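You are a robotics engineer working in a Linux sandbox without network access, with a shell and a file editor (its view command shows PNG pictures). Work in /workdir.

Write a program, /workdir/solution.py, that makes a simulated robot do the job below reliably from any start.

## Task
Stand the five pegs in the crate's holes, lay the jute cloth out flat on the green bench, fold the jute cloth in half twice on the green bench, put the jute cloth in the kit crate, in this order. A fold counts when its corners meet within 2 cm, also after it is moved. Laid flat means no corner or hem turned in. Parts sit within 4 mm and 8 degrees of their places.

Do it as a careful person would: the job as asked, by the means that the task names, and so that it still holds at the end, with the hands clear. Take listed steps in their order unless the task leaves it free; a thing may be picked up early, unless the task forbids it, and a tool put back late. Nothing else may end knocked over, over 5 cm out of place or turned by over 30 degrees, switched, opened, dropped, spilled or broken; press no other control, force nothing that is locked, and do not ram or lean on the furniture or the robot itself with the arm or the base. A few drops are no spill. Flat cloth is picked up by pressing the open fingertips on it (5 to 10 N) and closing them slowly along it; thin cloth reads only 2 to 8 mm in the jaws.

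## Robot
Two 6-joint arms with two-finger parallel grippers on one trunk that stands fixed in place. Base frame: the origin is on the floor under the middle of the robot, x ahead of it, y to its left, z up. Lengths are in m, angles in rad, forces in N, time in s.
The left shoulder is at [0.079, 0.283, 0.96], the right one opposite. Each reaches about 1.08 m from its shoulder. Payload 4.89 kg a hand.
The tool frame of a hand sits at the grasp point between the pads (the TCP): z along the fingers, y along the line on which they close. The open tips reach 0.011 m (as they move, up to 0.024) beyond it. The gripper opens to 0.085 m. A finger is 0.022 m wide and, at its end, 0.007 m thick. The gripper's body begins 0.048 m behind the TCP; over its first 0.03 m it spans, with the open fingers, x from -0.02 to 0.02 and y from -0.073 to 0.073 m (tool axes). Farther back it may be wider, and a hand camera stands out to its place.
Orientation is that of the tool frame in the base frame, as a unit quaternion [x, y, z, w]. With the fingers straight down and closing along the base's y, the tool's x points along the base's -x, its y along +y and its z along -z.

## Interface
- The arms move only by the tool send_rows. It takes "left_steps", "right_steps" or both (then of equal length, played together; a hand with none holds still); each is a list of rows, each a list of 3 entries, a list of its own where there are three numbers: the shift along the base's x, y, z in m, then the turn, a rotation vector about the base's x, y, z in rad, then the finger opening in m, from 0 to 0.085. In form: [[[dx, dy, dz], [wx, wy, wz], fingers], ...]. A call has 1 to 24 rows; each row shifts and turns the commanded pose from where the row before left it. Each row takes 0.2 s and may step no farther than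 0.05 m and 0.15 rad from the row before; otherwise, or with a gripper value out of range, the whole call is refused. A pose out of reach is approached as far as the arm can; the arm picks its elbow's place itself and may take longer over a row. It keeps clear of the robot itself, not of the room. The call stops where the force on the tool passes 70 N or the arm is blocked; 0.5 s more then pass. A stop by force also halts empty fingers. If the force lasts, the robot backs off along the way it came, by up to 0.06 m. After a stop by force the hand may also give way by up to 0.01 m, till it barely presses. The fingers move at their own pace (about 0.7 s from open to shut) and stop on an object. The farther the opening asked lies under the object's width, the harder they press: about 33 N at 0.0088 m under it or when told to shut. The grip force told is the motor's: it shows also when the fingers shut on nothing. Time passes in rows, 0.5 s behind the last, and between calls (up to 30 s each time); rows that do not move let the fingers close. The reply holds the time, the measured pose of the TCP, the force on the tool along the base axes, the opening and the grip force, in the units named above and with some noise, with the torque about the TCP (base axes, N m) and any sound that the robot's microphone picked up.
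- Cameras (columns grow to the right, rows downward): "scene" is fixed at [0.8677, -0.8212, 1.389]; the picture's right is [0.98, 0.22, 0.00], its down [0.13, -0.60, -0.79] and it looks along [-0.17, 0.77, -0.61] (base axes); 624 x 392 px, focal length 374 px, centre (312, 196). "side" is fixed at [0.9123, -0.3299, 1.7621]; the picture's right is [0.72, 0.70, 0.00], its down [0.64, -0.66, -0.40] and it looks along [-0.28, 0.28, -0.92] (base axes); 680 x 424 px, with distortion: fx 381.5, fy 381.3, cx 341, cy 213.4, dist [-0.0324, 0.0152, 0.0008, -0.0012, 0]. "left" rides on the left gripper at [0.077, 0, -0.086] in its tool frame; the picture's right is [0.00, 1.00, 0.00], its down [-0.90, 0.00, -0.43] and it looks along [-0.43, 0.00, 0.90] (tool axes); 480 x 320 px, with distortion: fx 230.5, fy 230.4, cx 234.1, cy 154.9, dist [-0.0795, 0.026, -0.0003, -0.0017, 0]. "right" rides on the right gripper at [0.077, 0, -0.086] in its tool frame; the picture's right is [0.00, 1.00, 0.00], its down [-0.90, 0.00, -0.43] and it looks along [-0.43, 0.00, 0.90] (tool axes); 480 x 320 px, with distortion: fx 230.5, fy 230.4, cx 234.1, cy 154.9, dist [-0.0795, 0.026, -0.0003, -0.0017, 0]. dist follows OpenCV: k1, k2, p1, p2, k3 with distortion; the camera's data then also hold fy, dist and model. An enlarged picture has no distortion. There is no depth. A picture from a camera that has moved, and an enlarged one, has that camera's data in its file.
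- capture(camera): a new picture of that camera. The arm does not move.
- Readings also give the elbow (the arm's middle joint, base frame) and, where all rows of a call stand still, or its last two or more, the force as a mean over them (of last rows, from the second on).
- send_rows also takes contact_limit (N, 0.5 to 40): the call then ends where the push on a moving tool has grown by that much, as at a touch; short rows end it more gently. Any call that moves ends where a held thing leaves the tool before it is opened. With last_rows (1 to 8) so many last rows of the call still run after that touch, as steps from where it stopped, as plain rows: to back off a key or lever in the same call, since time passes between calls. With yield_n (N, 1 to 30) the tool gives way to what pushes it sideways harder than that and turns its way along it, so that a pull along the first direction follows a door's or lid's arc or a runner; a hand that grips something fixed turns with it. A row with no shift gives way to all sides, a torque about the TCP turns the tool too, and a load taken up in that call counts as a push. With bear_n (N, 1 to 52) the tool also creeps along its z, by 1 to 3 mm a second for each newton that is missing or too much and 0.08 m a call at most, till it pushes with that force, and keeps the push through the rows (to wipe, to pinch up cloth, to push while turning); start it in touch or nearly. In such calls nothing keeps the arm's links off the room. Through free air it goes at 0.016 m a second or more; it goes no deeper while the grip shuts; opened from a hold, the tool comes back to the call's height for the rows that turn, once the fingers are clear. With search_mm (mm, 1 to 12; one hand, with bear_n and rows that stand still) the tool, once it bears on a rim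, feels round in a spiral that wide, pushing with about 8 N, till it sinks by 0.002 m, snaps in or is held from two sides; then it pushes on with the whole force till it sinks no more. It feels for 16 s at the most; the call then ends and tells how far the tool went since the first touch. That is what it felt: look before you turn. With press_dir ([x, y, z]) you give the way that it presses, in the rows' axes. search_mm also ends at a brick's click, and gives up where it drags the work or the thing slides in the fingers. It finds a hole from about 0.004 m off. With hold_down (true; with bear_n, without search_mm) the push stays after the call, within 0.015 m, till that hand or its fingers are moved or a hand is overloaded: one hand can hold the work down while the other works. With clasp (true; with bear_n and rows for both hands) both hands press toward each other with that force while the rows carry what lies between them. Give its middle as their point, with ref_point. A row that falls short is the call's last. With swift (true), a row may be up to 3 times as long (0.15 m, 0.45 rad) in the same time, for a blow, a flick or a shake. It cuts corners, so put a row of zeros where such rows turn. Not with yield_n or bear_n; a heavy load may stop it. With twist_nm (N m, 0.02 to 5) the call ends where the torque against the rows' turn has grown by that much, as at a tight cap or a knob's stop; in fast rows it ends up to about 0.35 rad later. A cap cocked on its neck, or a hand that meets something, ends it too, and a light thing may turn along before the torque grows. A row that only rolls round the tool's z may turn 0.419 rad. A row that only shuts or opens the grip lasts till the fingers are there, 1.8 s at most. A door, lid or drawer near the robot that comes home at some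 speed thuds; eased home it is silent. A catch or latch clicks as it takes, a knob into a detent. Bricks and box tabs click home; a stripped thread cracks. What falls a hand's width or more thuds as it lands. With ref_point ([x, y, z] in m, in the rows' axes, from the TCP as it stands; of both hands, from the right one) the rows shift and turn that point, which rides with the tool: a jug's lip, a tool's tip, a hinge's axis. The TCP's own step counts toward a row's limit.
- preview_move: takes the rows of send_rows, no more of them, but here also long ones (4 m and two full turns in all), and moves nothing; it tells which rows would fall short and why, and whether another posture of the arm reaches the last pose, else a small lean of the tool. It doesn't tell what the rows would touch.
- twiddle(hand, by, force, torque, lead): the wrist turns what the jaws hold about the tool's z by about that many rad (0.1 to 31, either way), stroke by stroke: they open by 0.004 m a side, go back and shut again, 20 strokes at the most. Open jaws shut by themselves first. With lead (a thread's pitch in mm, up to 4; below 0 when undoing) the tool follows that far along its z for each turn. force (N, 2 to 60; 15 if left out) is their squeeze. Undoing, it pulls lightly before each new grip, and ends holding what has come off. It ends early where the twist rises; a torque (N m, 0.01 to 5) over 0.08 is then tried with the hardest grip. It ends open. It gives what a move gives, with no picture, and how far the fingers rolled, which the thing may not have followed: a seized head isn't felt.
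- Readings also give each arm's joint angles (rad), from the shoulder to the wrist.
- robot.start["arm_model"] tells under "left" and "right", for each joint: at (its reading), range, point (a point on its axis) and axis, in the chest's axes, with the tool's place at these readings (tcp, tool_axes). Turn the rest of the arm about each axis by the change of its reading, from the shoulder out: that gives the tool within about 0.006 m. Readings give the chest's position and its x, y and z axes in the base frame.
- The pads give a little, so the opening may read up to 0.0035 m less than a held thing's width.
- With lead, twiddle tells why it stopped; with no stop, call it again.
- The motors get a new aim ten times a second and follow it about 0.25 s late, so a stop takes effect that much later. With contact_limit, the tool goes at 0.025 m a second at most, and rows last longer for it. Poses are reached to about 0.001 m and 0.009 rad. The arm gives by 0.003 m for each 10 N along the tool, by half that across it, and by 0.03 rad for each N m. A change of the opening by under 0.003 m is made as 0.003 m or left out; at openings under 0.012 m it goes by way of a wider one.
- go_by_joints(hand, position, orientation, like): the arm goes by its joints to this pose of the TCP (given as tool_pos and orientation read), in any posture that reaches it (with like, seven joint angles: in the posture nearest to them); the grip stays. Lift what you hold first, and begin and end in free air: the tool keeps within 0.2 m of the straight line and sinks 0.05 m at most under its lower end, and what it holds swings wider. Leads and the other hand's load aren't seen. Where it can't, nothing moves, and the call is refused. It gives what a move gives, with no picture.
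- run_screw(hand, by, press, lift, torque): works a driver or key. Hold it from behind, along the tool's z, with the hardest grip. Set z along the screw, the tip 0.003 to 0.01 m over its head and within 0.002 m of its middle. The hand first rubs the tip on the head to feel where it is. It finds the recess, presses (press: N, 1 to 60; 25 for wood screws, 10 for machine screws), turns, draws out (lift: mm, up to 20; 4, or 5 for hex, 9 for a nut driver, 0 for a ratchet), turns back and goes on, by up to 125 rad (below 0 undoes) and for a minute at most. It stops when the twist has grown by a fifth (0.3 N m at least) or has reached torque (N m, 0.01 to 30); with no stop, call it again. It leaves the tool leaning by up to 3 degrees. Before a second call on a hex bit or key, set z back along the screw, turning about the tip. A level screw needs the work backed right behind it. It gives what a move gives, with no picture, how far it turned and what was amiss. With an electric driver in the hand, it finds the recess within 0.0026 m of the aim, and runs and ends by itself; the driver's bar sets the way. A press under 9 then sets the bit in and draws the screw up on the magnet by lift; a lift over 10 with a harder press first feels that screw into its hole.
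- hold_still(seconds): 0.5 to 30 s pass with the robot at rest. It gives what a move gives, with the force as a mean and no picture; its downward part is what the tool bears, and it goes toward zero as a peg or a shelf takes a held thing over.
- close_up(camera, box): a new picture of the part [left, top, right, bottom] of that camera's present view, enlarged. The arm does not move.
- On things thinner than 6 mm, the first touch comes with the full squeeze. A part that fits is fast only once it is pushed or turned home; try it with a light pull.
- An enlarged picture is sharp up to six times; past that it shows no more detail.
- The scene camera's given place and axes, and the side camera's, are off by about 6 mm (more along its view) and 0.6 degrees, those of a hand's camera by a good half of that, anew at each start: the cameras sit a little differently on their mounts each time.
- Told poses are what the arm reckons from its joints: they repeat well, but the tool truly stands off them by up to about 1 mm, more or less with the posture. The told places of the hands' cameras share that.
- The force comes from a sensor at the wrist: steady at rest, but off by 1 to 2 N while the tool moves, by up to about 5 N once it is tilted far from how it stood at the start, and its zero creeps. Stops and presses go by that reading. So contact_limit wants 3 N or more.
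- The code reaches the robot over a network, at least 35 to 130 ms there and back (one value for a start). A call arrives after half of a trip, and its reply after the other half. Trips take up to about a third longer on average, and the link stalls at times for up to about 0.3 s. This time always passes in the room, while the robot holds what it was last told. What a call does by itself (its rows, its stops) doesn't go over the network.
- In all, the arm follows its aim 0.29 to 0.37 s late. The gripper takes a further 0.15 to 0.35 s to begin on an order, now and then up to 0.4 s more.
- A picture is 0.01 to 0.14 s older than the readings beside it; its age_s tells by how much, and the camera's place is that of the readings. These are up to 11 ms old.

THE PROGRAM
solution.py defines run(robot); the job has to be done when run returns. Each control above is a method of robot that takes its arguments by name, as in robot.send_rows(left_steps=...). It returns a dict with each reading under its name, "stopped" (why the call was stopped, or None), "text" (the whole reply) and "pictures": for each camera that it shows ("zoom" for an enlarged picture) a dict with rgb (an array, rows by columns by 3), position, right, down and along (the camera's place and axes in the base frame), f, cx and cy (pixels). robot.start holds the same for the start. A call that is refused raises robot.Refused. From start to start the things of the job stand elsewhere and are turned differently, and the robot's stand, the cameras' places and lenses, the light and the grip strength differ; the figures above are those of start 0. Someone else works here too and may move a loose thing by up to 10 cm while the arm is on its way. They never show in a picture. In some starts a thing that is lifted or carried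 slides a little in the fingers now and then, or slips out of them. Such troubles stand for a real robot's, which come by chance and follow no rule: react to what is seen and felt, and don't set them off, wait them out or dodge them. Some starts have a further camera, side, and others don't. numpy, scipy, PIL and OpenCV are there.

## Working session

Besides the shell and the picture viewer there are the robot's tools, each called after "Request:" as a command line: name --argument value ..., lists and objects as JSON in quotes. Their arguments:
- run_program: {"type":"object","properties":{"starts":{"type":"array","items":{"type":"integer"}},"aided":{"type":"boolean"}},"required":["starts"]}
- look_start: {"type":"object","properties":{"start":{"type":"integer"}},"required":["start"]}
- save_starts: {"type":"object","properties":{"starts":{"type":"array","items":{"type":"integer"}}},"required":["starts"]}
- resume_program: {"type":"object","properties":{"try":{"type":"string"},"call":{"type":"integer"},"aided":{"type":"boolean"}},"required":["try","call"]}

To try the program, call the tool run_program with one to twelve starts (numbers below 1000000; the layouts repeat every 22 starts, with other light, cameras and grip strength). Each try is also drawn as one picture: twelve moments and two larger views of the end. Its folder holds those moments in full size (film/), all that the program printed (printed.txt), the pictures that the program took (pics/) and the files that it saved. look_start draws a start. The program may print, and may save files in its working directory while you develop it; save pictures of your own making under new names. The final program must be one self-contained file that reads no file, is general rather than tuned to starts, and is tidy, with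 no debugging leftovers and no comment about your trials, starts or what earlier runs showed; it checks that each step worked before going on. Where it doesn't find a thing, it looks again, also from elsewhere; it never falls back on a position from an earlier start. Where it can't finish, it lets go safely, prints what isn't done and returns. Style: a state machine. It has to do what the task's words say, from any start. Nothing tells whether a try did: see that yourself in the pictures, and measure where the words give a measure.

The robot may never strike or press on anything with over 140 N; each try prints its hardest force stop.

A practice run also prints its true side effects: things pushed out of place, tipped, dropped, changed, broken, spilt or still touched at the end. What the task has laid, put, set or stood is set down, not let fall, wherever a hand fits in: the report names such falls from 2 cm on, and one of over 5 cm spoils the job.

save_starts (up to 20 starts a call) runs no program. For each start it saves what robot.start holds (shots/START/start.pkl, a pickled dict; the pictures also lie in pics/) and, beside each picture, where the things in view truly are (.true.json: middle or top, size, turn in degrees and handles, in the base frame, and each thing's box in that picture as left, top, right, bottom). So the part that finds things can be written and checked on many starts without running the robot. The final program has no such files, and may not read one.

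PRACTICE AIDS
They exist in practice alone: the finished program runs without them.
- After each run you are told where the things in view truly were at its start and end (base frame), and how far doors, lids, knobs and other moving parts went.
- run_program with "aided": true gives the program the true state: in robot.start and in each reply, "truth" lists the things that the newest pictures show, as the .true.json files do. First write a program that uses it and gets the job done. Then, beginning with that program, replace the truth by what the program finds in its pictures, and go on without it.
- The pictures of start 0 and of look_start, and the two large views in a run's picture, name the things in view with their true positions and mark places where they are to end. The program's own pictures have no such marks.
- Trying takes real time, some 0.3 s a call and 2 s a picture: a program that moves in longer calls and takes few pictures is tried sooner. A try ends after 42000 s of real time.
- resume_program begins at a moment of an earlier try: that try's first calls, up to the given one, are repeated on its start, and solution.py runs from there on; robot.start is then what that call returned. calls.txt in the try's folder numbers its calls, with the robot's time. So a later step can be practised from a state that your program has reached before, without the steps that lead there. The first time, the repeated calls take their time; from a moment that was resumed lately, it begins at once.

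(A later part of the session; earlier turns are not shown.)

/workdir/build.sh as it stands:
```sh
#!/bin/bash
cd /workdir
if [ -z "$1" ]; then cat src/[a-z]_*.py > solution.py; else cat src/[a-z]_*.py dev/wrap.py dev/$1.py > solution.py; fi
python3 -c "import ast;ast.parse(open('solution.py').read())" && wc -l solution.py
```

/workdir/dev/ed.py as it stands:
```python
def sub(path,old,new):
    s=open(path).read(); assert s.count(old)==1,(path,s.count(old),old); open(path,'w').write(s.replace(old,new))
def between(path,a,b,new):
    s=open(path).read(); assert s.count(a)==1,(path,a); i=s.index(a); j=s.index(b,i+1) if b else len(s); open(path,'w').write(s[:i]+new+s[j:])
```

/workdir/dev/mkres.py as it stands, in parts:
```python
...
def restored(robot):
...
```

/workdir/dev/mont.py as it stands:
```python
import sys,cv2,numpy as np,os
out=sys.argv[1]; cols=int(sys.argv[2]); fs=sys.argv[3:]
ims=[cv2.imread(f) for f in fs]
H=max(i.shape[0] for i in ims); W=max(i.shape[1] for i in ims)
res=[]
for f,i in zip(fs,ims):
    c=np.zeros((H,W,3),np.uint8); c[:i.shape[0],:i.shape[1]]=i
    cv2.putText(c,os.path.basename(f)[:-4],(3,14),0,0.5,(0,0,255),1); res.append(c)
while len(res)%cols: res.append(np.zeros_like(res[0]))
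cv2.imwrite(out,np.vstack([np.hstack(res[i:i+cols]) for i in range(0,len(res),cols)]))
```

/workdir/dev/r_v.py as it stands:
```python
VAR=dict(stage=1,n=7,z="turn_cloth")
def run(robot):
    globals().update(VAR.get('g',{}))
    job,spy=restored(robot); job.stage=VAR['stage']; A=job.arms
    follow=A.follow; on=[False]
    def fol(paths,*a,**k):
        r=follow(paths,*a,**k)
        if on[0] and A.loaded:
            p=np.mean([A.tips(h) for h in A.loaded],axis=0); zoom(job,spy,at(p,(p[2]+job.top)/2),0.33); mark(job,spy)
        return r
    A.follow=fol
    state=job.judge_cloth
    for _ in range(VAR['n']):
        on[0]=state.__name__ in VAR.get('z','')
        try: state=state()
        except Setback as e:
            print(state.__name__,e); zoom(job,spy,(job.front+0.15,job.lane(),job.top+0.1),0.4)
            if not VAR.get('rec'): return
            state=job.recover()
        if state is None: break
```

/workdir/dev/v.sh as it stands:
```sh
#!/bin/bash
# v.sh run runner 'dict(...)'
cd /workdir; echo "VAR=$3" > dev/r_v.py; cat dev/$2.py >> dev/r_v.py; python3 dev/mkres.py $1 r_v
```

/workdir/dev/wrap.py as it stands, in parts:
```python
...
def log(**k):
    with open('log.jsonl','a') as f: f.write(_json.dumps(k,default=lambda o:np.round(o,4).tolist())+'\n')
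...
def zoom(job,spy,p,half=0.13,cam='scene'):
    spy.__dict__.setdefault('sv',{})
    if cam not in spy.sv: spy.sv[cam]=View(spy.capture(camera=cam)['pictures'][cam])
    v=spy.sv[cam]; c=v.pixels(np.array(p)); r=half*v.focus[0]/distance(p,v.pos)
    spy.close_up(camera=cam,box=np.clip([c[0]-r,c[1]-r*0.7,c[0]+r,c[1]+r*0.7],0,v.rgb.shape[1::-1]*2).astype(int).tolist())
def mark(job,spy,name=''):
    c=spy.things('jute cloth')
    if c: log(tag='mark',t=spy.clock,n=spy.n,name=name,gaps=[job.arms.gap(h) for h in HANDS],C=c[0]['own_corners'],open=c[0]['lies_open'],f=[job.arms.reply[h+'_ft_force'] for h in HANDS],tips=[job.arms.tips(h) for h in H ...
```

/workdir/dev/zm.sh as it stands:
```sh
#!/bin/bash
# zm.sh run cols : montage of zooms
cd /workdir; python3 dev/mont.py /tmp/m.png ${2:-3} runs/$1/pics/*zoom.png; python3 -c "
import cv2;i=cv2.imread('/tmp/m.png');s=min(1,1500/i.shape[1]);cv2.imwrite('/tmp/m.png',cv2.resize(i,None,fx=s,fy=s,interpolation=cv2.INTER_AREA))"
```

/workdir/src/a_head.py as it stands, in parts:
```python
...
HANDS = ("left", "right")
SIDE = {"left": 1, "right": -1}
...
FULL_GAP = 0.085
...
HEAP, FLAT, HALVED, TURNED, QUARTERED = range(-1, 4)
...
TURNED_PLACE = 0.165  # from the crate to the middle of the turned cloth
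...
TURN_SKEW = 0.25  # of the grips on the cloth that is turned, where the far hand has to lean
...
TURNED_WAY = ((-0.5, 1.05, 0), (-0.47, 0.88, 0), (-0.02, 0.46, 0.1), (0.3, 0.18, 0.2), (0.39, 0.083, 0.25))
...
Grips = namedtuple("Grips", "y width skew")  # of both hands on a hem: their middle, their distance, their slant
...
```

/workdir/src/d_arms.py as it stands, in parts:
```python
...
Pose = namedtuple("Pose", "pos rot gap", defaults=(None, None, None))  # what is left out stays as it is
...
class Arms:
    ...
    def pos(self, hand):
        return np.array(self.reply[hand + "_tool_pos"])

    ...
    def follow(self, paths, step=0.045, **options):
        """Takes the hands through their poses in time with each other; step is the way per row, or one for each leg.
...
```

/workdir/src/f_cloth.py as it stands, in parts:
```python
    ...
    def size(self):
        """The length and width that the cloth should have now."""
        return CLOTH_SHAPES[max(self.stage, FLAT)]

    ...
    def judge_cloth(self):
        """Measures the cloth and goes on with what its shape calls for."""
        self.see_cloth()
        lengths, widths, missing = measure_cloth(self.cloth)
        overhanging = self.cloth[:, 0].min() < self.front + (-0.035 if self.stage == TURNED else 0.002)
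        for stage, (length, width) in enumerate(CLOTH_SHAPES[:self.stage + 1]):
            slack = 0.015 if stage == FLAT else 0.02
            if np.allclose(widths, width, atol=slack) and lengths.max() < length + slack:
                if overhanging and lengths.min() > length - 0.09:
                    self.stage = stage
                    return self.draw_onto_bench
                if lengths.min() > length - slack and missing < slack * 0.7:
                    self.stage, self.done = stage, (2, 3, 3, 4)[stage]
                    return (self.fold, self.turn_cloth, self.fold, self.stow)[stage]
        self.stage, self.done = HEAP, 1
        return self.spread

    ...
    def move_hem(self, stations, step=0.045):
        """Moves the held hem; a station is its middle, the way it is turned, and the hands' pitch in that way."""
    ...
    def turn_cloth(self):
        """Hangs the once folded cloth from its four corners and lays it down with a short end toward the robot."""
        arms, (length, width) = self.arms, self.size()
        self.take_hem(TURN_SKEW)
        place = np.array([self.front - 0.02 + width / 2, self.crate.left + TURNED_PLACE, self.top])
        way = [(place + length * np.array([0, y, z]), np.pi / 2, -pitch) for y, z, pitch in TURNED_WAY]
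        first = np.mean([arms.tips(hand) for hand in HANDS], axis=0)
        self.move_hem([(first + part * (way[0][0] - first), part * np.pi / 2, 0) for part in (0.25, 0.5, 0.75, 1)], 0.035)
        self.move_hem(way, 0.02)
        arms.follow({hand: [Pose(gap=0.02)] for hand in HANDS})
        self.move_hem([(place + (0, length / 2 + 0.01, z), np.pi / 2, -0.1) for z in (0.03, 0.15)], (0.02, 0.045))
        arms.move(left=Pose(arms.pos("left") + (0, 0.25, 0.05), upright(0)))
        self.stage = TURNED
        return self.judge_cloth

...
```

View /tmp/m.png

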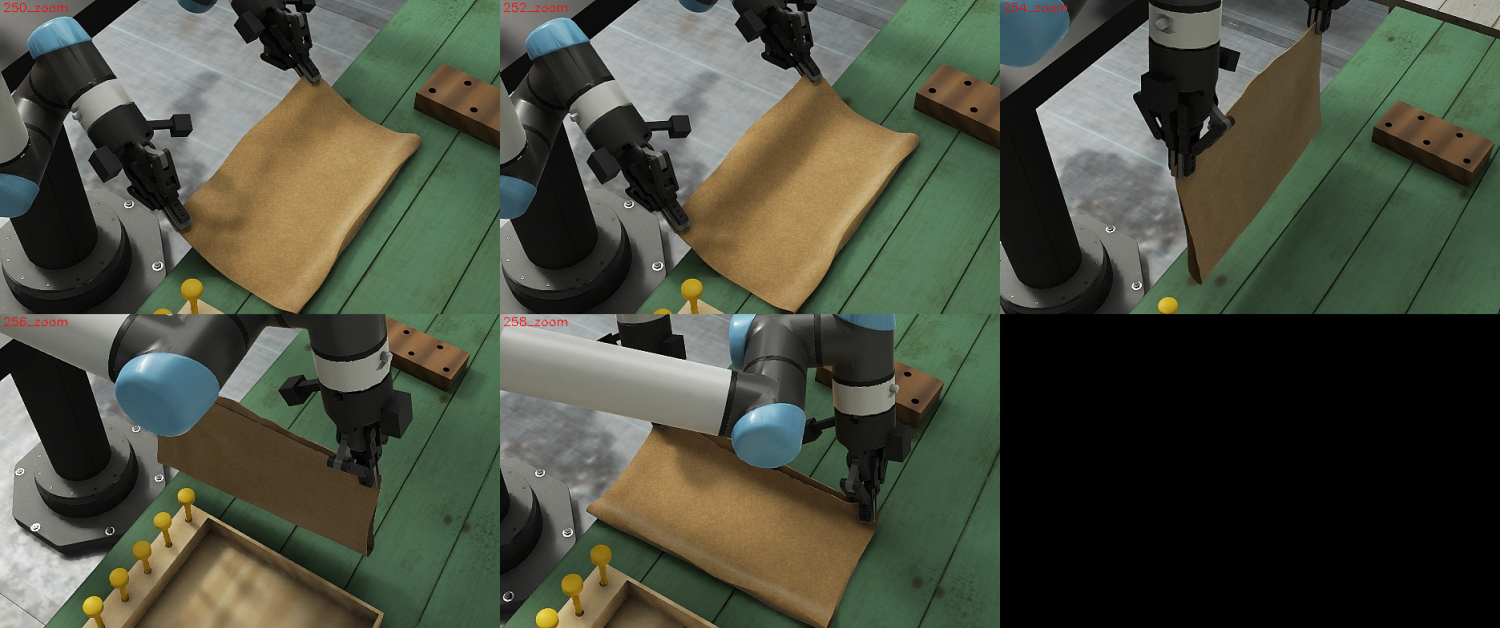

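```bash
cd /workdir && cat runs/048_start58/calls.txt | sed -n 205,222p; cat > dev/r_l.py <<'EOF'
def run(robot):
    globals().update(VAR.get('g',{}))
    job,spy=restored(robot); job.stage=1; A=job.arms; A.loaded=set(HANDS); length,width=job.size()
    job.grips=Grips(0,VAR['w'],TURN_SKEW)
    place = np.array([job.front - 0.02 + width / 2, job.crate.left + TURNED_PLACE, job.top])
    def z(): zoom(job,spy,place+(0.12,0,0.06),0.2); mark(job,spy)
    z()
    for y,zz,p in TURNED_WAY[1:]:
        job.move_hem([(place + length * np.array([0, y, zz]), np.pi / 2, -p)],0.02); z()
    A.follow({hand: [Pose(gap=0.02)] for hand in HANDS}); z()
    for zz in (0.03,0.15): job.move_hem([(place + (0, length / 2 + 0.01, zz), np.pi / 2, -0.1)], 0.02); z()
EOF
dev/v.sh 040_start58 r_l 'dict(w=0.3375)'
```

```text
205 338.0 s capture
206 338.1 s capture
207 343.9 s send_rows
208 344.8 s send_rows
209 346.8 s send_rows
210 348.6 s send_rows
211 348.7 s capture
212 348.8 s close_up
213 351.7 s send_rows
214 351.8 s close_up
215 354.3 s send_rows
216 354.4 s close_up
217 357.8 s send_rows
218 357.9 s close_up
219 362.1 s send_rows
220 362.2 s close_up
221 364.4 s send_rows
222 366.2 s send_rows
```

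Request:
resume_program --try "048_start58" --call 217 --aided true

```text
start 58: the program ran to its end; ended at 370 s after 16 calls; force stops 0; side effects: none; picture: runs/049_start58/film.png
truly, at the start (base frame, m): ground peg middle [0.74, 0.243, 0.798], turned -95.0 degrees; ground peg middle [0.78, 0.288, 0.798], turned -95.0 degrees; ground peg middle [0.812, 0.237, 0.798], turned -95.0 degrees; ground peg middle [0.852, 0.282, 0.798], turned -95.0 degrees; ground peg middle [0.884, 0.231, 0.798], turned -95.0 degrees; jute cloth middle [0.746, -0.001, 0.743], its own corners [[0.603, 0.159, 0.741], [0.603, -0.185, 0.742], [0.635, -0.084, 0.742], [0.745, 0.069, 0.743]], 54% lying open; green bench top [0.86, -0.01, 0.74], turned -90.0 degrees; kit crate top [0.839, -0.37, 0.745], turned -90.0 degrees; peg block middle [0.816, 0.264, 0.757], turned -95.0 degrees; kit crate middle [0.82, -0.37, 0.76], turned -90.0 degrees
truly, at the end (base frame, m): ground peg middle [0.673, -0.465, 0.798], turned 101.0 degrees; ground peg middle [0.672, -0.323, 0.798], turned 97.0 degrees; ground peg middle [0.674, -0.418, 0.798], turned 101.0 degrees; ground peg middle [0.674, -0.274, 0.798], turned 96.0 degrees; ground peg middle [0.674, -0.371, 0.798], turned 100.0 degrees; jute cloth middle [0.748, -0.07, 0.742], its own corners [[0.568, 0.029, 0.74], [0.921, 0.033, 0.742], [0.913, 0.051, 0.741], [0.566, 0.03, 0.733]], 52% lying open; green bench top [0.86, -0.01, 0.74], turned -90.0 degrees; kit crate top [0.835, -0.371, 0.745], turned -90.0 degrees; peg block middle [0.816, 0.264, 0.757], turned -95.0 degrees
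```

```bash
cd /workdir && python3 dev/lg.py 049_start58 mark | cut -c1-260; dev/zm.sh 049_start58 3
```

```text
 357.8 n  2 mark gaps [2.2 2.2]  tips [ 573.3 -193.5  966.9  909.6 -196.   967.1] f [ 1.4 -0.8 -1.7 -2.2 -0.4  0.6]
            C [[564, -194, 988], [921, -196, 988], [917, -195, 989], [562, -193, 985]] open 0.09
 359.2 n  4 mark gaps [2.2 2.2]  tips [ 573.6 -186.9  930.8  910.8 -186.6  931.2] f [ 2.8 -1.1 -0.9 -3.7 -0.5  1.2]
            C [[564, -188, 952], [922, -187, 952], [918, -186, 953], [562, -187, 949]] open 0.09
 361.5 n  6 mark gaps [2.2 2.2]  tips [572.9 -89.3 840.8 910.3 -89.5 840.1] f [ 2.4 -1.6 -1.3 -3.  -0.3  0.7]
            C [[563, -88, 862], [921, -88, 861], [917, -87, 861], [561, -87, 858]] open 0.29
 363.4 n  8 mark gaps [2.2 2.2]  tips [573.1 -19.6 778.6 910.8 -20.4 779.2] f [ 3.3 -1.5 -0.8 -3.6 -0.7  0.4]
            C [[563, -16, 800], [922, -17, 799], [918, -16, 800], [561, -16, 796]] open 0.43
 364.7 n 10 mark gaps [2.2 2.2]  tips [572.5  -1.4 758.5 910.5   0.4 758. ] f [ 3.5 -1.5 -0.3 -3.4 -0.5  1.2]
            C [[562, 4, 779], [921, 5, 778], [916, 6, 779], [560, 3, 775]] open 0.45
 366.1 n 12 mark gaps [19.6 20.4]  tips [572.6  -1.4 758.3 911.1  -0.6 757.9] f [-0.1 -1.8 -0.7  0.3 -0.2  0.8]
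            C [[582, 7, 777], [915, 9, 783], [904, 13, 786], [577, 9, 773]] open 0.5
 367.4 n 14 mark gaps [19.6 20.4]  tips [572.7  34.1 769.7 910.9  33.7 769. ] f [-0.2 -1.6 -0.8  0.2 -0.7  0.4]
            C [[568, 29, 740], [921, 33, 742], [913, 51, 741], [566, 30, 733]] open 0.52
 369.5 n 16 mark gaps [19.6 20.4]  tips [573.6  33.8 889.5 910.2  34.6 890.3] f [ 0.  -1.3 -1.1  0.   0.2  0.6]
            C [[568, 29, 740], [921, 33, 742], [913, 51, 741], [566, 30, 733]] open 0.52
```

View /tmp/m.png

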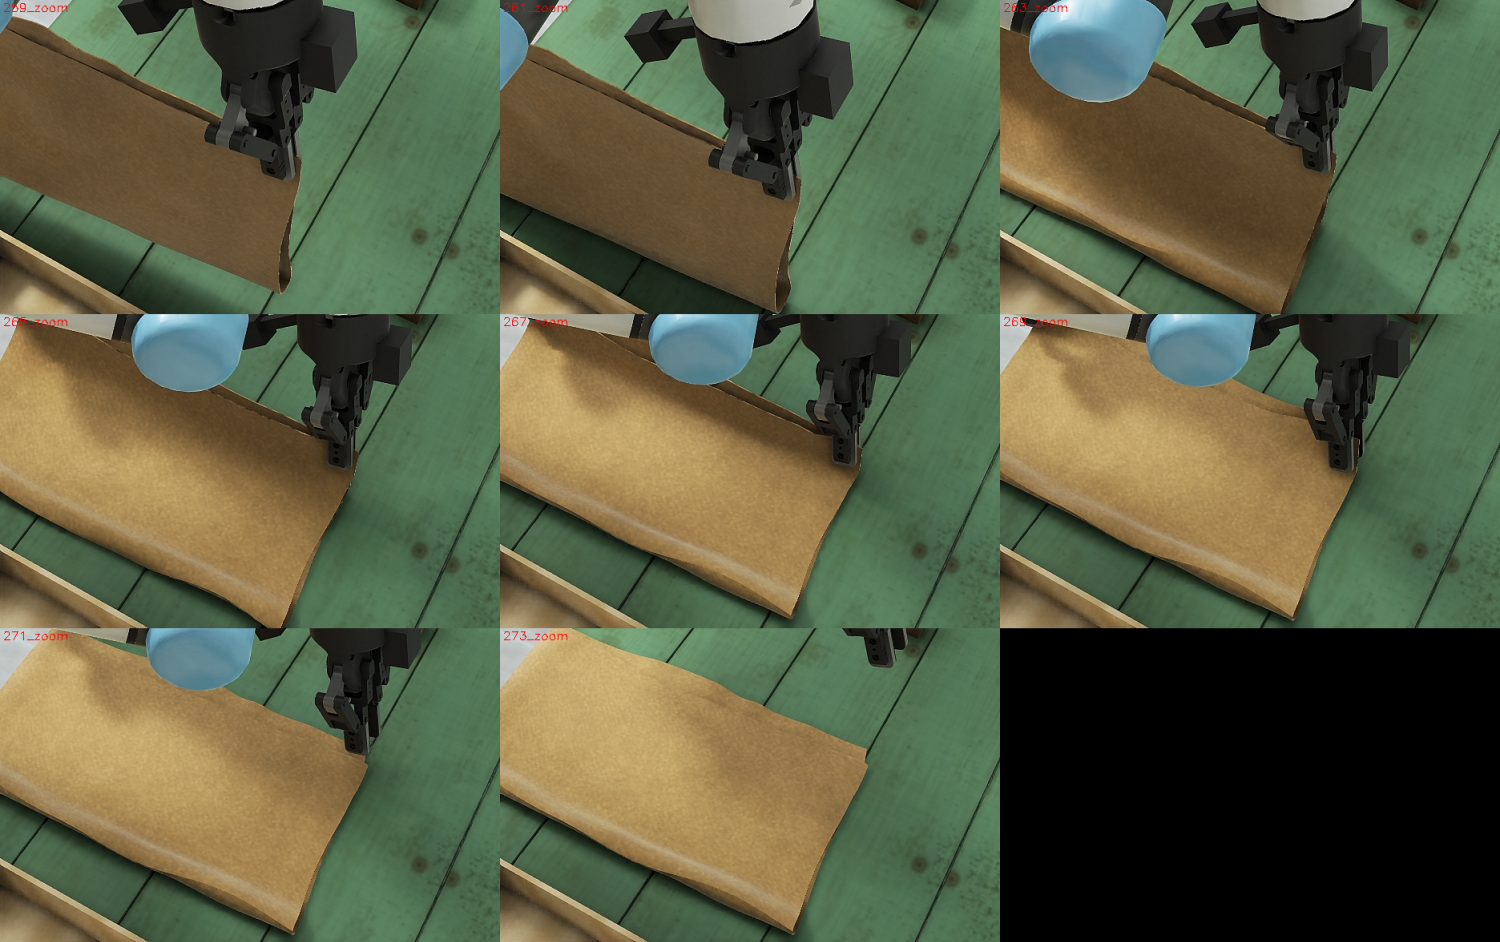

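```bash
cd /workdir && tail -17 runs/049_start58/calls.txt | head -12; cat > dev/r_l2.py <<'EOF'
def run(robot):
    globals().update(VAR.get('g',{}))
    job,spy=restored(robot); job.stage=1; A=job.arms; A.loaded=set(HANDS); length,width=job.size()
    job.grips=Grips(0,VAR['w'],TURN_SKEW)
    place = np.array([job.front - 0.02 + width / 2, job.crate.left + TURNED_PLACE, job.top])
    def z(): zoom(job,spy,place+(0.12,0,0.06),0.2); mark(job,spy)
    job.move_hem([(place + length * np.array([0, y, zz]), np.pi / 2, -p) for y,zz,p in VAR['way']],0.02); z()
    A.follow({hand: [Pose(gap=VAR['gap'])] for hand in HANDS}); z()
    for sh in VAR['off']: A.follow({hand: [Pose(A.pos(hand)+np.array(sh)*(-SIDE[hand],1,1))] for hand in HANDS},0.02); z()
EOF
dev/v.sh 040_start58 r_l2 'dict(w=0.3375,way=((-0.47, 0.88, 0), (-0.02, 0.46, 0.1), (0.3, 0.18, 0.2), (0.39, 0.083, 0.25)),gap=0.06,off=[(0,0,0.1)])'
```

```text
217 357.8 s send_rows
218 357.9 s capture
219 358.0 s close_up
220 359.2 s send_rows
221 359.3 s close_up
222 361.5 s send_rows
223 361.6 s close_up
224 363.4 s send_rows
225 363.5 s close_up
226 364.7 s send_rows
227 364.8 s close_up
228 366.1 s send_rows
```

Request:
resume_program --try "048_start58" --call 217 --aided true

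```text
start 58: the program ran to its end; ended at 366 s after 7 calls; force stops 0; side effects: none; picture: runs/050_start58/film.png
truly, at the start (base frame, m): ground peg middle [0.74, 0.243, 0.798], turned -95.0 degrees; ground peg middle [0.78, 0.288, 0.798], turned -95.0 degrees; ground peg middle [0.812, 0.237, 0.798], turned -95.0 degrees; ground peg middle [0.852, 0.282, 0.798], turned -95.0 degrees; ground peg middle [0.884, 0.231, 0.798], turned -95.0 degrees; jute cloth middle [0.746, -0.001, 0.743], its own corners [[0.603, 0.159, 0.741], [0.603, -0.185, 0.742], [0.635, -0.084, 0.742], [0.745, 0.069, 0.743]], 54% lying open; green bench top [0.86, -0.01, 0.74], turned -90.0 degrees; kit crate top [0.839, -0.37, 0.745], turned -90.0 degrees; peg block middle [0.816, 0.264, 0.757], turned -95.0 degrees; kit crate middle [0.82, -0.37, 0.76], turned -90.0 degrees
truly, at the end (base frame, m): ground peg middle [0.673, -0.465, 0.798], turned 101.0 degrees; ground peg middle [0.672, -0.323, 0.798], turned 97.0 degrees; ground peg middle [0.674, -0.418, 0.798], turned 101.0 degrees; ground peg middle [0.674, -0.274, 0.798], turned 96.0 degrees; ground peg middle [0.674, -0.371, 0.798], turned 100.0 degrees; jute cloth middle [0.747, -0.073, 0.742], its own corners [[0.568, 0.03, 0.74], [0.923, 0.029, 0.743], [0.919, 0.037, 0.741], [0.567, 0.029, 0.734]], 51% lying open; green bench top [0.86, -0.01, 0.74], turned -90.0 degrees; kit crate top [0.835, -0.371, 0.745], turned -90.0 degrees; peg block middle [0.816, 0.264, 0.757], turned -95.0 degrees; kit crate middle [0.816, -0.371, 0.76], turned -90.0 degrees
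```

```bash
cd /workdir && python3 dev/lg.py 050_start58 mark | cut -c1-260; dev/zm.sh 050_start58 3
```

```text
 361.8 n  3 mark gaps [2.2 2.2]  tips [573.3  -0.3 757.5 910.5   1.4 758.7] f [ 3.1 -0.6 -1.6 -2.5  0.1  3.2]
            C [[563, 4, 778], [920, 6, 779], [916, 7, 780], [561, 4, 774]] open 0.46
 363.8 n  5 mark gaps [60.3 60.7]  tips [571.1   0.9 763.5 908.9   1.7 762.5] f [ 0.2 -0.6 -1.1 -0.4  0.   0.7]
            C [[568, 30, 740], [921, 26, 758], [915, 30, 760], [567, 29, 734]] open 0.51
 365.7 n  7 mark gaps [60.3 60.3]  tips [570.7   0.9 863.3 909.4   1.8 861.9] f [-1.  -1.7 -2.5  0.7 -0.1  0.6]
            C [[568, 30, 740], [923, 29, 743], [919, 37, 741], [567, 29, 734]] open 0.51
```

View /tmp/m.png

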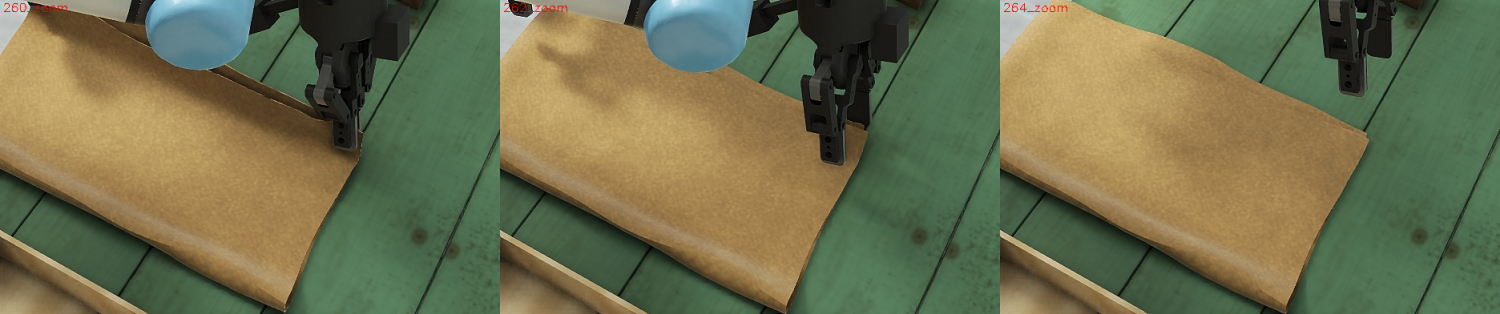

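```bash
cd /workdir && cat > /tmp/e.py <<'EOF'
exec(open('/workdir/dev/ed.py').read())
F='/workdir/src/f_cloth.py'
sub(F,'''        arms.follow({hand: [Pose(gap=0.02)] for hand in HANDS})
        self.move_hem([(place + (0, length / 2 + 0.01, z), np.pi / 2, -0.1) for z in (0.03, 0.15)], (0.02, 0.045))
''','''        arms.follow({hand: [Pose(gap=FULL_GAP)] for hand in HANDS})
        self.move_hem([(way[-1][0] + 0.1 * Z, np.pi / 2, -0.1)], 0.03)
''')
sub(F,"slack = 0.015 if stage == FLAT else 0.02","slack = 0.015 if stage == FLAT else 0.03")
EOF
python3 /tmp/e.py; cat > dev/cs.py <<'EOF'
"""corner offsets per stage: pairs (3 from 0, 2 from 1), and for the quarter the near pair from the far pair"""
import sys,json,glob,os,numpy as np
from itertools import combinations
for d in sorted(sum([glob.glob(f'/workdir/runs/{a}*') for a in sys.argv[1:]],[])):
    out=[]
    for l in open(d+'/log.jsonl'):
        e=json.loads(l); t=e.get('tag')
        if e.get('setback'): out.append('!'+t)
        elif t in('judge_cloth','check_crate') and e.get('C'):
            C=np.array(e['C'])*1000; o=e['open']; sp=max(np.linalg.norm(a-b) for a,b in combinations(C,2))
            if t=='check_crate': out.append('END %d'%sp)
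            elif sp<80: out.append('Q%d[%+d%+d]'%(sp,*((C[0]+C[3]-C[1]-C[2])/2)[:2])+'(%d %d %d %d %d)'%tuple(np.array(e['sizes'])*1000))
            elif np.linalg.norm(C[0]-C[3])<50: out.append('[%+d%+d|%+d%+d]'%(*(C[0]-C[3])[:2],*(C[1]-C[2])[:2]))
            else: out.append(e['next'][:4])
            if t=='judge_cloth' and e['next'] in('spread','draw_onto_bench') and out[-1][0] in '[Q': out.append(e['next'][:4])
    print(os.path.basename(d),' '.join(out))
EOF
./build.sh r_all
```

```text
1214 solution.py
```

Request:
run_program --starts '[58,61,67,68,71,74,75,78,81,82,87,72]' --aided true

```text
start 58: the program ran to its end; ended at 472 s after 264 calls; force stops 0; side effects: none; picture: runs/051_start58/film.png
truly, at the start (base frame, m): ground peg middle [0.74, 0.243, 0.798], turned -95.0 degrees; ground peg middle [0.78, 0.288, 0.798], turned -95.0 degrees; ground peg middle [0.812, 0.237, 0.798], turned -95.0 degrees; ground peg middle [0.852, 0.282, 0.798], turned -95.0 degrees; ground peg middle [0.884, 0.231, 0.798], turned -95.0 degrees; jute cloth middle [0.746, -0.001, 0.743], its own corners [[0.603, 0.159, 0.741], [0.603, -0.185, 0.742], [0.635, -0.084, 0.742], [0.745, 0.069, 0.743]], 54% lying open; green bench top [0.86, -0.01, 0.74], turned -90.0 degrees; kit crate top [0.839, -0.37, 0.745], turned -90.0 degrees; peg block middle [0.816, 0.264, 0.757], turned -95.0 degrees; kit crate middle [0.82, -0.37, 0.76], turned -90.0 degrees
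truly, at the end (base frame, m): ground peg middle [0.676, -0.467, 0.798], turned 101.0 degrees; ground peg middle [0.677, -0.323, 0.798], turned 96.0 degrees; ground peg middle [0.676, -0.419, 0.798], turned 101.0 degrees; ground peg middle [0.677, -0.274, 0.798], turned 97.0 degrees; ground peg middle [0.676, -0.371, 0.798], turned 100.0 degrees; jute cloth middle [0.852, -0.395, 0.756], its own corners [[0.745, -0.464, 0.762], [0.757, -0.472, 0.746], [0.74, -0.463, 0.746], [0.752, -0.46, 0.749]], 25% lying open; green bench top [0.86, -0.01, 0.74], turned -90.0 degrees; kit crate top [0.839, -0.37, 0.745], turned -90.0 degrees; kit crate middle [0.819, -0.37, 0.76], turned -90.0 degrees; peg block middle [0.816, 0.264, 0.757], turned -95.0 degrees

start 61: the program ran to its end; ended at 554 s after 338 calls; force stops 0; side effects: none; picture: runs/051_start61/film.png
truly, at the start (base frame, m): ground peg middle [0.707, 0.3, 0.798], turned -76.0 degrees; ground peg middle [0.73, 0.355, 0.798], turned -76.0 degrees; ground peg middle [0.776, 0.317, 0.798], turned -76.0 degrees; ground peg middle [0.8, 0.373, 0.798], turned -76.0 degrees; ground peg middle [0.846, 0.335, 0.798], turned -76.0 degrees; jute cloth middle [0.798, 0.032, 0.743], its own corners [[0.654, 0.192, 0.741], [0.655, -0.152, 0.742], [0.686, -0.051, 0.742], [0.797, 0.102, 0.743]], 55% lying open; green bench top [0.86, 0.04, 0.74], turned -90.0 degrees; kit crate top [0.839, -0.32, 0.745], turned -90.0 degrees; kit crate middle [0.82, -0.32, 0.76], turned -90.0 degrees; peg block middle [0.771, 0.344, 0.757], turned -76.0 degrees
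truly, at the end (base frame, m): ground peg middle [0.677, -0.416, 0.798], turned 111.0 degrees; ground peg middle [0.677, -0.272, 0.798], turned 108.0 degrees; ground peg middle [0.677, -0.368, 0.798], turned 107.0 degrees; ground peg middle [0.675, -0.226, 0.798], turned 107.0 degrees; ground peg middle [0.677, -0.321, 0.798], turned 109.0 degrees; jute cloth middle [0.899, -0.279, 0.764], its own corners [[0.754, -0.388, 0.759], [0.976, -0.157, 0.756], [0.938, -0.169, 0.753], [0.756, -0.406, 0.75]], 24% lying open; green bench top [0.86, 0.04, 0.74], turned -90.0 degrees; kit crate top [0.838, -0.32, 0.745], turned -90.0 degrees; peg block middle [0.771, 0.344, 0.757], turned -76.0 degrees; kit crate middle [0.819, -0.32, 0.76], turned -90.0 degrees
check_crate: the cloth does not lie in the crate
spread: the cloth's near hem does not lie free
spread: the cloth's near hem does not lie free
spread: the cloth's near hem does not lie free
spread: the cloth's near hem does not lie free
spread: the cloth's near hem does not lie free
spread: the cloth's near hem does not lie free
spread: the cloth's near hem does not lie free
spread: the cloth's near hem does not lie free
Not done: lay the cloth flat; fold it once; fold it twice; put it in the crate

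start 67: the program ran to its end; ended at 846 s after 463 calls; force stops 0; side effects: jute cover on the floor; picture: runs/051_start67/film.png
truly, at the start (base frame, m): ground peg middle [0.729, 0.13, 0.798], turned -68.0 degrees; ground peg middle [0.744, 0.188, 0.798], turned -68.0 degrees; ground peg middle [0.796, 0.157, 0.798], turned -68.0 degrees; ground peg middle [0.811, 0.215, 0.798], turned -68.0 degrees; ground peg middle [0.863, 0.184, 0.798], turned -68.0 degrees; jute cloth middle [0.834, -0.111, 0.743], its own corners [[0.655, 0.008, 0.741], [0.742, -0.325, 0.742], [0.747, -0.22, 0.742], [0.814, -0.041, 0.744]], 56% lying open; green bench top [0.91, -0.11, 0.74], turned -90.0 degrees; kit crate top [0.889, -0.47, 0.745], turned -90.0 degrees; peg block middle [0.787, 0.182, 0.757], turned -68.0 degrees
truly, at the end (base frame, m): ground peg middle [0.729, -0.566, 0.798], turned 135.0 degrees; ground peg middle [0.728, -0.47, 0.798], turned 133.0 degrees; ground peg middle [0.728, -0.518, 0.798], turned 133.0 degrees; ground peg middle [0.728, -0.375, 0.798], turned 130.0 degrees; ground peg middle [0.728, -0.422, 0.798], turned 130.0 degrees; jute cloth middle [0.643, -0.101, 0.01], its own corners [[0.712, 0.053, 0.006], [0.601, -0.269, 0.001], [0.702, -0.246, 0.001], [0.691, 0.078, 0.001]], 25% lying open; green bench top [0.91, -0.11, 0.74], turned -90.0 degrees; kit crate top [0.889, -0.47, 0.745], turned -90.0 degrees; peg block middle [0.787, 0.182, 0.757], turned -68.0 degrees; kit crate middle [0.87, -0.47, 0.76], turned -90.0 degrees
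turn_cloth: a place is out of reach
turn_cloth: a place is out of reach
turn_cloth: a place is out of reach
spread: the cloth does not slide over the bench's edge
spread: the cloth does not slide over the bench's edge
spread: the cloth does not slide over the bench's edge
spread: the cloth does not slide over the bench's edge
spread: the cloth is not in sight
spread: the cloth's near hem does not lie free
Not done: lay the cloth flat; fold it once; fold it twice; put it in the crate

start 68: the program ran to its end; ended at 470 s after 264 calls; force stops 0; side effects: none; picture: runs/051_start68/film.png
truly, at the start (base frame, m): ground peg middle [0.718, 0.284, 0.798], turned -72.0 degrees; ground peg middle [0.737, 0.34, 0.798], turned -72.0 degrees; ground peg middle [0.786, 0.306, 0.798], turned -72.0 degrees; ground peg middle [0.806, 0.363, 0.798], turned -72.0 degrees; ground peg middle [0.855, 0.328, 0.798], turned -72.0 degrees; jute cloth middle [0.778, -0.016, 0.744], its own corners [[0.634, 0.144, 0.741], [0.635, -0.2, 0.742], [0.666, -0.099, 0.742], [0.775, 0.054, 0.743]], 55% lying open; green bench top [0.86, -0.01, 0.74], turned -90.0 degrees; kit crate top [0.839, -0.37, 0.745], turned -90.0 degrees; peg block middle [0.779, 0.332, 0.757], turned -72.0 degrees; kit crate middle [0.82, -0.37, 0.76], turned -90.0 degrees
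truly, at the end (base frame, m): ground peg middle [0.675, -0.467, 0.798], turned 120.0 degrees; ground peg middle [0.675, -0.37, 0.798], turned 114.0 degrees; ground peg middle [0.677, -0.417, 0.798], turned 112.0 degrees; ground peg middle [0.677, -0.274, 0.798], turned 111.0 degrees; ground peg middle [0.675, -0.323, 0.798], turned 114.0 degrees; jute cloth middle [0.859, -0.389, 0.75], its own corners [[0.758, -0.468, 0.764], [0.759, -0.457, 0.747], [0.739, -0.451, 0.749], [0.753, -0.466, 0.746]], 26% lying open; green bench top [0.86, -0.01, 0.74], turned -90.0 degrees; kit crate top [0.838, -0.37, 0.745], turned -90.0 degrees; kit crate middle [0.819, -0.37, 0.76], turned -90.0 degrees; peg block middle [0.779, 0.332, 0.757], turned -72.0 degrees

start 71: the program ran to its end; ended at 560 s after 339 calls; force stops 0; side effects: none; picture: runs/051_start71/film.png
truly, at the start (base frame, m): ground peg middle [0.826, 0.277, 0.798], turned -58.0 degrees; ground peg middle [0.83, 0.336, 0.798], turned -58.0 degrees; ground peg middle [0.887, 0.315, 0.798], turned -58.0 degrees; ground peg middle [0.891, 0.375, 0.798], turned -58.0 degrees; ground peg middle [0.947, 0.354, 0.798], turned -58.0 degrees; jute cloth middle [0.862, -0.003, 0.744], its own corners [[0.682, 0.116, 0.741], [0.769, -0.217, 0.742], [0.774, -0.111, 0.742], [0.843, 0.064, 0.743]], 56% lying open; green bench top [0.86, -0.01, 0.74], turned -90.0 degrees; kit crate top [0.839, -0.37, 0.745], turned -90.0 degrees; kit crate middle [0.82, -0.37, 0.76], turned -90.0 degrees
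truly, at the end (base frame, m): ground peg middle [0.678, -0.466, 0.798], turned 134.0 degrees; ground peg middle [0.676, -0.418, 0.798], turned 131.0 degrees; ground peg middle [0.676, -0.37, 0.798], turned 131.0 degrees; ground peg middle [0.675, -0.322, 0.798], turned 128.0 degrees; ground peg middle [0.676, -0.274, 0.798], turned 129.0 degrees; jute cloth middle [0.88, -0.376, 0.762], its own corners [[0.756, -0.458, 0.757], [0.892, -0.207, 0.741], [0.74, -0.459, 0.747], [0.753, -0.47, 0.746]], 29% lying open; green bench top [0.86, -0.01, 0.74], turned -90.0 degrees; kit crate top [0.839, -0.37, 0.745], turned -90.0 degrees; kit crate middle [0.819, -0.37, 0.76], turned -90.0 degrees; peg block middle [0.874, 0.338, 0.757], turned -58.0 degrees
check_crate: the cloth does not lie in the crate
spread: the cloth's near hem does not lie free
spread: the cloth's near hem does not lie free
spread: the cloth's near hem does not lie free
spread: the cloth's near hem does not lie free
spread: the cloth's near hem does not lie free
spread: the cloth's near hem does not lie free
spread: the cloth's near hem does not lie free
spread: the cloth's near hem does not lie free
Not done: lay the cloth flat; fold it once; fold it twice; put it in the crate

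start 74: the program ran to its end; ended at 359 s after 231 calls; force stops 0; side effects: none; picture: runs/051_start74/film.png
truly, at the start (base frame, m): ground peg middle [0.704, 0.307, 0.798], turned -78.0 degrees; ground peg middle [0.729, 0.361, 0.798], turned -78.0 degrees; ground peg middle [0.774, 0.322, 0.798], turned -78.0 degrees; ground peg middle [0.799, 0.377, 0.798], turned -78.0 degrees; ground peg middle [0.844, 0.337, 0.798], turned -78.0 degrees; jute cloth middle [0.816, 0.126, 0.743], its own corners [[0.658, 0.272, 0.741], [0.693, -0.07, 0.742], [0.714, 0.032, 0.742], [0.806, 0.196, 0.743]], 55% lying open; green bench top [0.86, 0.09, 0.74], turned -90.0 degrees; kit crate top [0.839, -0.27, 0.745], turned -90.0 degrees; kit crate middle [0.82, -0.27, 0.76], turned -90.0 degrees; peg block middle [0.77, 0.348, 0.757], turned -78.0 degrees
truly, at the end (base frame, m): ground peg middle [0.677, -0.366, 0.798], turned 105.0 degrees; ground peg middle [0.677, -0.222, 0.798], turned 107.0 degrees; ground peg middle [0.677, -0.318, 0.798], turned 109.0 degrees; ground peg middle [0.676, -0.174, 0.798], turned 105.0 degrees; ground peg middle [0.676, -0.27, 0.798], turned 108.0 degrees; jute cloth middle [0.671, 0.074, 0.742], its own corners [[0.565, 0.252, 0.731], [0.57, -0.103, 0.736], [0.563, -0.1, 0.737], [0.565, 0.252, 0.737]], 51% lying open; green bench top [0.86, 0.09, 0.74], turned -90.0 degrees; kit crate top [0.837, -0.27, 0.745], turned -90.0 degrees; peg block middle [0.77, 0.348, 0.757], turned -78.0 degrees; kit crate middle [0.818, -0.27, 0.76], turned -90.0 degrees
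turn_cloth: a place is out of reach
recover_cloth: a place is out of reach
recover_cloth: a place is out of reach
recover_cloth: a place is out of reach
recover_cloth: a place is out of reach
recover_cloth: a place is out of reach
recover_cloth: a place is out of reach
recover_cloth: a place is out of reach
recover_cloth: a place is out of reach
Not done: fold it twice; put it in the crate

start 75: the program ran to its end; ended at 487 s after 264 calls; force stops 0; side effects: none; picture: runs/051_start75/film.png
truly, at the start (base frame, m): ground peg middle [0.807, 0.277, 0.798], turned -63.0 degrees; ground peg middle [0.818, 0.336, 0.798], turned -63.0 degrees; ground peg middle [0.872, 0.309, 0.798], turned -63.0 degrees; ground peg middle [0.882, 0.368, 0.798], turned -63.0 degrees; ground peg middle [0.936, 0.341, 0.798], turned -63.0 degrees; jute cloth middle [0.826, 0.1, 0.744], its own corners [[0.692, 0.269, 0.742], [0.674, -0.075, 0.742], [0.71, 0.023, 0.742], [0.827, 0.17, 0.743]], 55% lying open; green bench top [0.86, 0.04, 0.74], turned -90.0 degrees; kit crate top [0.839, -0.32, 0.745], turned -90.0 degrees; peg block middle [0.861, 0.334, 0.757], turned -63.0 degrees; kit crate middle [0.82, -0.32, 0.76], turned -90.0 degrees
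truly, at the end (base frame, m): ground peg middle [0.677, -0.416, 0.798], turned 131.0 degrees; ground peg middle [0.675, -0.32, 0.798], turned 124.0 degrees; ground peg middle [0.677, -0.368, 0.798], turned 125.0 degrees; ground peg middle [0.677, -0.271, 0.798], turned 121.0 degrees; ground peg middle [0.678, -0.224, 0.798], turned 121.0 degrees; jute cloth middle [0.855, -0.345, 0.754], its own corners [[0.744, -0.409, 0.753], [0.758, -0.426, 0.746], [0.745, -0.417, 0.747], [0.746, -0.422, 0.748]], 24% lying open; green bench top [0.86, 0.04, 0.74], turned -90.0 degrees; kit crate top [0.838, -0.32, 0.745], turned -90.0 degrees; kit crate middle [0.819, -0.32, 0.76], turned -90.0 degrees; peg block middle [0.861, 0.334, 0.757], turned -63.0 degrees

start 78: the program ran to its end; ended at 543 s after 340 calls; force stops 0; side effects: none; picture: runs/051_start78/film.png
truly, at the start (base frame, m): ground peg middle [0.817, 0.242, 0.798], turned -97.0 degrees; ground peg middle [0.859, 0.285, 0.798], turned -97.0 degrees; ground peg middle [0.889, 0.233, 0.798], turned -97.0 degrees; ground peg middle [0.931, 0.276, 0.798], turned -97.0 degrees; ground peg middle [0.96, 0.224, 0.798], turned -97.0 degrees; jute cloth middle [0.861, -0.03, 0.743], its own corners [[0.694, 0.107, 0.741], [0.747, -0.233, 0.742], [0.763, -0.129, 0.742], [0.847, 0.04, 0.743]], 55% lying open; green bench top [0.86, -0.01, 0.74], turned -90.0 degrees; kit crate top [0.839, -0.37, 0.745], turned -90.0 degrees; kit crate middle [0.82, -0.37, 0.76], turned -90.0 degrees; peg block middle [0.894, 0.259, 0.757], turned -97.0 degrees
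truly, at the end (base frame, m): ground peg middle [0.677, -0.467, 0.798], turned 96.0 degrees; ground peg middle [0.678, -0.371, 0.798], turned 93.0 degrees; ground peg middle [0.676, -0.418, 0.798], turned 96.0 degrees; ground peg middle [0.677, -0.275, 0.798], turned 92.0 degrees; ground peg middle [0.676, -0.322, 0.798], turned 97.0 degrees; jute cloth middle [0.871, -0.362, 0.762], its own corners [[0.75, -0.456, 0.767], [0.895, -0.189, 0.741], [0.741, -0.443, 0.751], [0.751, -0.461, 0.746]], 26% lying open; green bench top [0.86, -0.01, 0.74], turned -90.0 degrees; kit crate top [0.839, -0.37, 0.745], turned -90.0 degrees; kit crate middle [0.819, -0.37, 0.76], turned -90.0 degrees; peg block middle [0.894, 0.259, 0.757], turned -97.0 degrees
check_crate: the cloth does not lie in the crate
spread: the cloth's near hem does not lie free
spread: the cloth's near hem does not lie free
spread: the cloth's near hem does not lie free
spread: the cloth's near hem does not lie free
spread: the cloth's near hem does not lie free
spread: the cloth's near hem does not lie free
spread: the cloth's near hem does not lie free
spread: the cloth's near hem does not lie free
Not done: lay the cloth flat; fold it once; fold it twice; put it in the crate

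start 81: the program ran to its end; ended at 449 s after 264 calls; force stops 0; side effects: none; picture: runs/051_start81/film.png
truly, at the start (base frame, m): ground peg middle [0.672, 0.214, 0.798], turned -54.0 degrees; ground peg middle [0.673, 0.274, 0.798], turned -54.0 degrees; ground peg middle [0.73, 0.256, 0.798], turned -54.0 degrees; ground peg middle [0.731, 0.316, 0.798], turned -54.0 degrees; ground peg middle [0.789, 0.298, 0.798], turned -54.0 degrees; jute cloth middle [0.811, 0.038, 0.744], its own corners [[0.633, 0.159, 0.741], [0.718, -0.175, 0.742], [0.724, -0.069, 0.742], [0.791, 0.107, 0.743]], 56% lying open; green bench top [0.86, -0.01, 0.74], turned -90.0 degrees; kit crate top [0.839, -0.37, 0.745], turned -90.0 degrees; peg block middle [0.716, 0.279, 0.757], turned -54.0 degrees; kit crate middle [0.82, -0.37, 0.76], turned -90.0 degrees
truly, at the end (base frame, m): ground peg middle [0.678, -0.466, 0.798], turned 144.0 degrees; ground peg middle [0.678, -0.37, 0.798], turned 139.0 degrees; ground peg middle [0.678, -0.418, 0.798], turned 139.0 degrees; ground peg middle [0.678, -0.275, 0.798], turned 135.0 degrees; ground peg middle [0.678, -0.323, 0.798], turned 135.0 degrees; jute cloth middle [0.852, -0.392, 0.756], its own corners [[0.743, -0.462, 0.752], [0.753, -0.47, 0.746], [0.74, -0.463, 0.748], [0.743, -0.476, 0.746]], 23% lying open; green bench top [0.86, -0.01, 0.74], turned -90.0 degrees; kit crate top [0.839, -0.37, 0.745], turned -90.0 degrees; kit crate middle [0.819, -0.37, 0.76], turned -90.0 degrees; peg block middle [0.716, 0.279, 0.757], turned -54.0 degrees

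start 82: the program ran to its end; ended at 461 s after 265 calls; force stops 0; side effects: none; picture: runs/051_start82/film.png
truly, at the start (base frame, m): ground peg middle [0.802, 0.238, 0.798], turned -88.0 degrees; ground peg middle [0.836, 0.287, 0.798], turned -88.0 degrees; ground peg middle [0.874, 0.241, 0.798], turned -88.0 degrees; ground peg middle [0.908, 0.29, 0.798], turned -88.0 degrees; ground peg middle [0.946, 0.244, 0.798], turned -88.0 degrees; jute cloth middle [0.839, -0.001, 0.743], its own corners [[0.734, 0.187, 0.741], [0.658, -0.149, 0.742], [0.712, -0.057, 0.742], [0.854, 0.068, 0.743]], 56% lying open; green bench top [0.86, -0.01, 0.74], turned -90.0 degrees; kit crate top [0.839, -0.37, 0.745], turned -90.0 degrees; peg block middle [0.875, 0.268, 0.757], turned -88.0 degrees; kit crate middle [0.82, -0.37, 0.76], turned -90.0 degrees
truly, at the end (base frame, m): ground peg middle [0.677, -0.466, 0.798], turned 106.0 degrees; ground peg middle [0.675, -0.37, 0.798], turned 102.0 degrees; ground peg middle [0.677, -0.418, 0.798], turned 105.0 degrees; ground peg middle [0.675, -0.274, 0.798], turned 102.0 degrees; ground peg middle [0.677, -0.322, 0.798], turned 104.0 degrees; jute cloth middle [0.857, -0.394, 0.758], its own corners [[0.745, -0.453, 0.751], [0.754, -0.459, 0.746], [0.744, -0.447, 0.748], [0.744, -0.464, 0.746]], 20% lying open; green bench top [0.86, -0.01, 0.74], turned -90.0 degrees; kit crate top [0.838, -0.37, 0.745], turned -90.0 degrees; kit crate middle [0.818, -0.37, 0.76], turned -90.0 degrees; peg block middle [0.875, 0.268, 0.757], turned -88.0 degrees

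start 87: the program ran to its end; ended at 361 s after 231 calls; force stops 0; side effects: none; picture: runs/051_start87/film.png
truly, at the start (base frame, m): ground peg middle [0.624, 0.374, 0.798], turned -95.0 degrees; ground peg middle [0.663, 0.419, 0.798], turned -95.0 degrees; ground peg middle [0.695, 0.368, 0.798], turned -95.0 degrees; ground peg middle [0.735, 0.413, 0.798], turned -95.0 degrees; ground peg middle [0.767, 0.362, 0.798], turned -95.0 degrees; jute cloth middle [0.831, 0.135, 0.744], its own corners [[0.669, 0.278, 0.741], [0.71, -0.063, 0.742], [0.73, 0.039, 0.742], [0.821, 0.203, 0.743]], 55% lying open; green bench top [0.86, 0.09, 0.74], turned -90.0 degrees; kit crate top [0.839, -0.27, 0.745], turned -90.0 degrees; peg block middle [0.699, 0.395, 0.757], turned -95.0 degrees; kit crate middle [0.82, -0.27, 0.76], turned -90.0 degrees
truly, at the end (base frame, m): ground peg middle [0.679, -0.27, 0.798], turned 90.0 degrees; ground peg middle [0.678, -0.173, 0.798], turned 85.0 degrees; ground peg middle [0.678, -0.318, 0.798], turned 90.0 degrees; ground peg middle [0.679, -0.222, 0.798], turned 85.0 degrees; ground peg middle [0.678, -0.365, 0.798], turned 90.0 degrees; jute cloth middle [0.671, 0.075, 0.742], its own corners [[0.568, 0.254, 0.732], [0.57, -0.101, 0.736], [0.561, -0.099, 0.737], [0.565, 0.254, 0.737]], 51% lying open; green bench top [0.86, 0.09, 0.74], turned -90.0 degrees; kit crate top [0.84, -0.271, 0.745], turned -90.0 degrees; peg block middle [0.699, 0.394, 0.757], turned -94.0 degrees; kit crate middle [0.82, -0.27, 0.76], turned -90.0 degrees
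turn_cloth: a place is out of reach
recover_cloth: a place is out of reach
recover_cloth: a place is out of reach
recover_cloth: a place is out of reach
recover_cloth: a place is out of reach
recover_cloth: a place is out of reach
recover_cloth: a place is out of reach
recover_cloth: a place is out of reach
recover_cloth: a place is out of reach
Not done: fold it twice; put it in the crate

start 72: the program ran to its end; ended at 537 s after 327 calls; force stops 0; side effects: none; picture: runs/051_start72/film.png
truly, at the start (base frame, m): ground peg middle [0.727, 0.25, 0.798], turned -82.0 degrees; ground peg middle [0.756, 0.302, 0.798], turned -82.0 degrees; ground peg middle [0.798, 0.26, 0.798], turned -82.0 degrees; ground peg middle [0.827, 0.312, 0.798], turned -82.0 degrees; ground peg middle [0.869, 0.27, 0.798], turned -82.0 degrees; jute cloth middle [0.789, -0.07, 0.744], its own corners [[0.647, 0.092, 0.741], [0.644, -0.252, 0.742], [0.676, -0.152, 0.742], [0.788, -0.001, 0.743]], 55% lying open; green bench top [0.86, -0.06, 0.74], turned -90.0 degrees; kit crate top [0.839, -0.42, 0.745], turned -90.0 degrees; peg block middle [0.796, 0.286, 0.757], turned -82.0 degrees; kit crate middle [0.82, -0.42, 0.76], turned -90.0 degrees
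truly, at the end (base frame, m): ground peg middle [0.677, -0.516, 0.798], turned 107.0 degrees; ground peg middle [0.676, -0.372, 0.798], turned 105.0 degrees; ground peg middle [0.677, -0.468, 0.798], turned 110.0 degrees; ground peg middle [0.677, -0.323, 0.798], turned 105.0 degrees; ground peg middle [0.676, -0.42, 0.798], turned 108.0 degrees; jute cloth middle [0.921, -0.402, 0.768], its own corners [[0.82, -0.469, 0.758], [0.84, -0.441, 0.746], [0.811, -0.448, 0.746], [0.823, -0.468, 0.746]], 18% lying open; green bench top [0.86, -0.06, 0.74], turned -90.0 degrees; kit crate top [0.839, -0.42, 0.745], turned -90.0 degrees; kit crate middle [0.82, -0.42, 0.76], turned -90.0 degrees; peg block middle [0.796, 0.286, 0.757], turned -82.0 degrees
stow: a place is out of reach
recover_cloth: a place is out of reach
spread: the cloth's near hem does not lie free
judge_cloth: the cloth is not in sight
judge_cloth: the cloth is not in sight
judge_cloth: the cloth is not in sight
judge_cloth: the cloth is not in sight
judge_cloth: the cloth is not in sight
judge_cloth: the cloth is not in sight
Not done: lay the cloth flat; fold it once; fold it twice; put it in the crate
```

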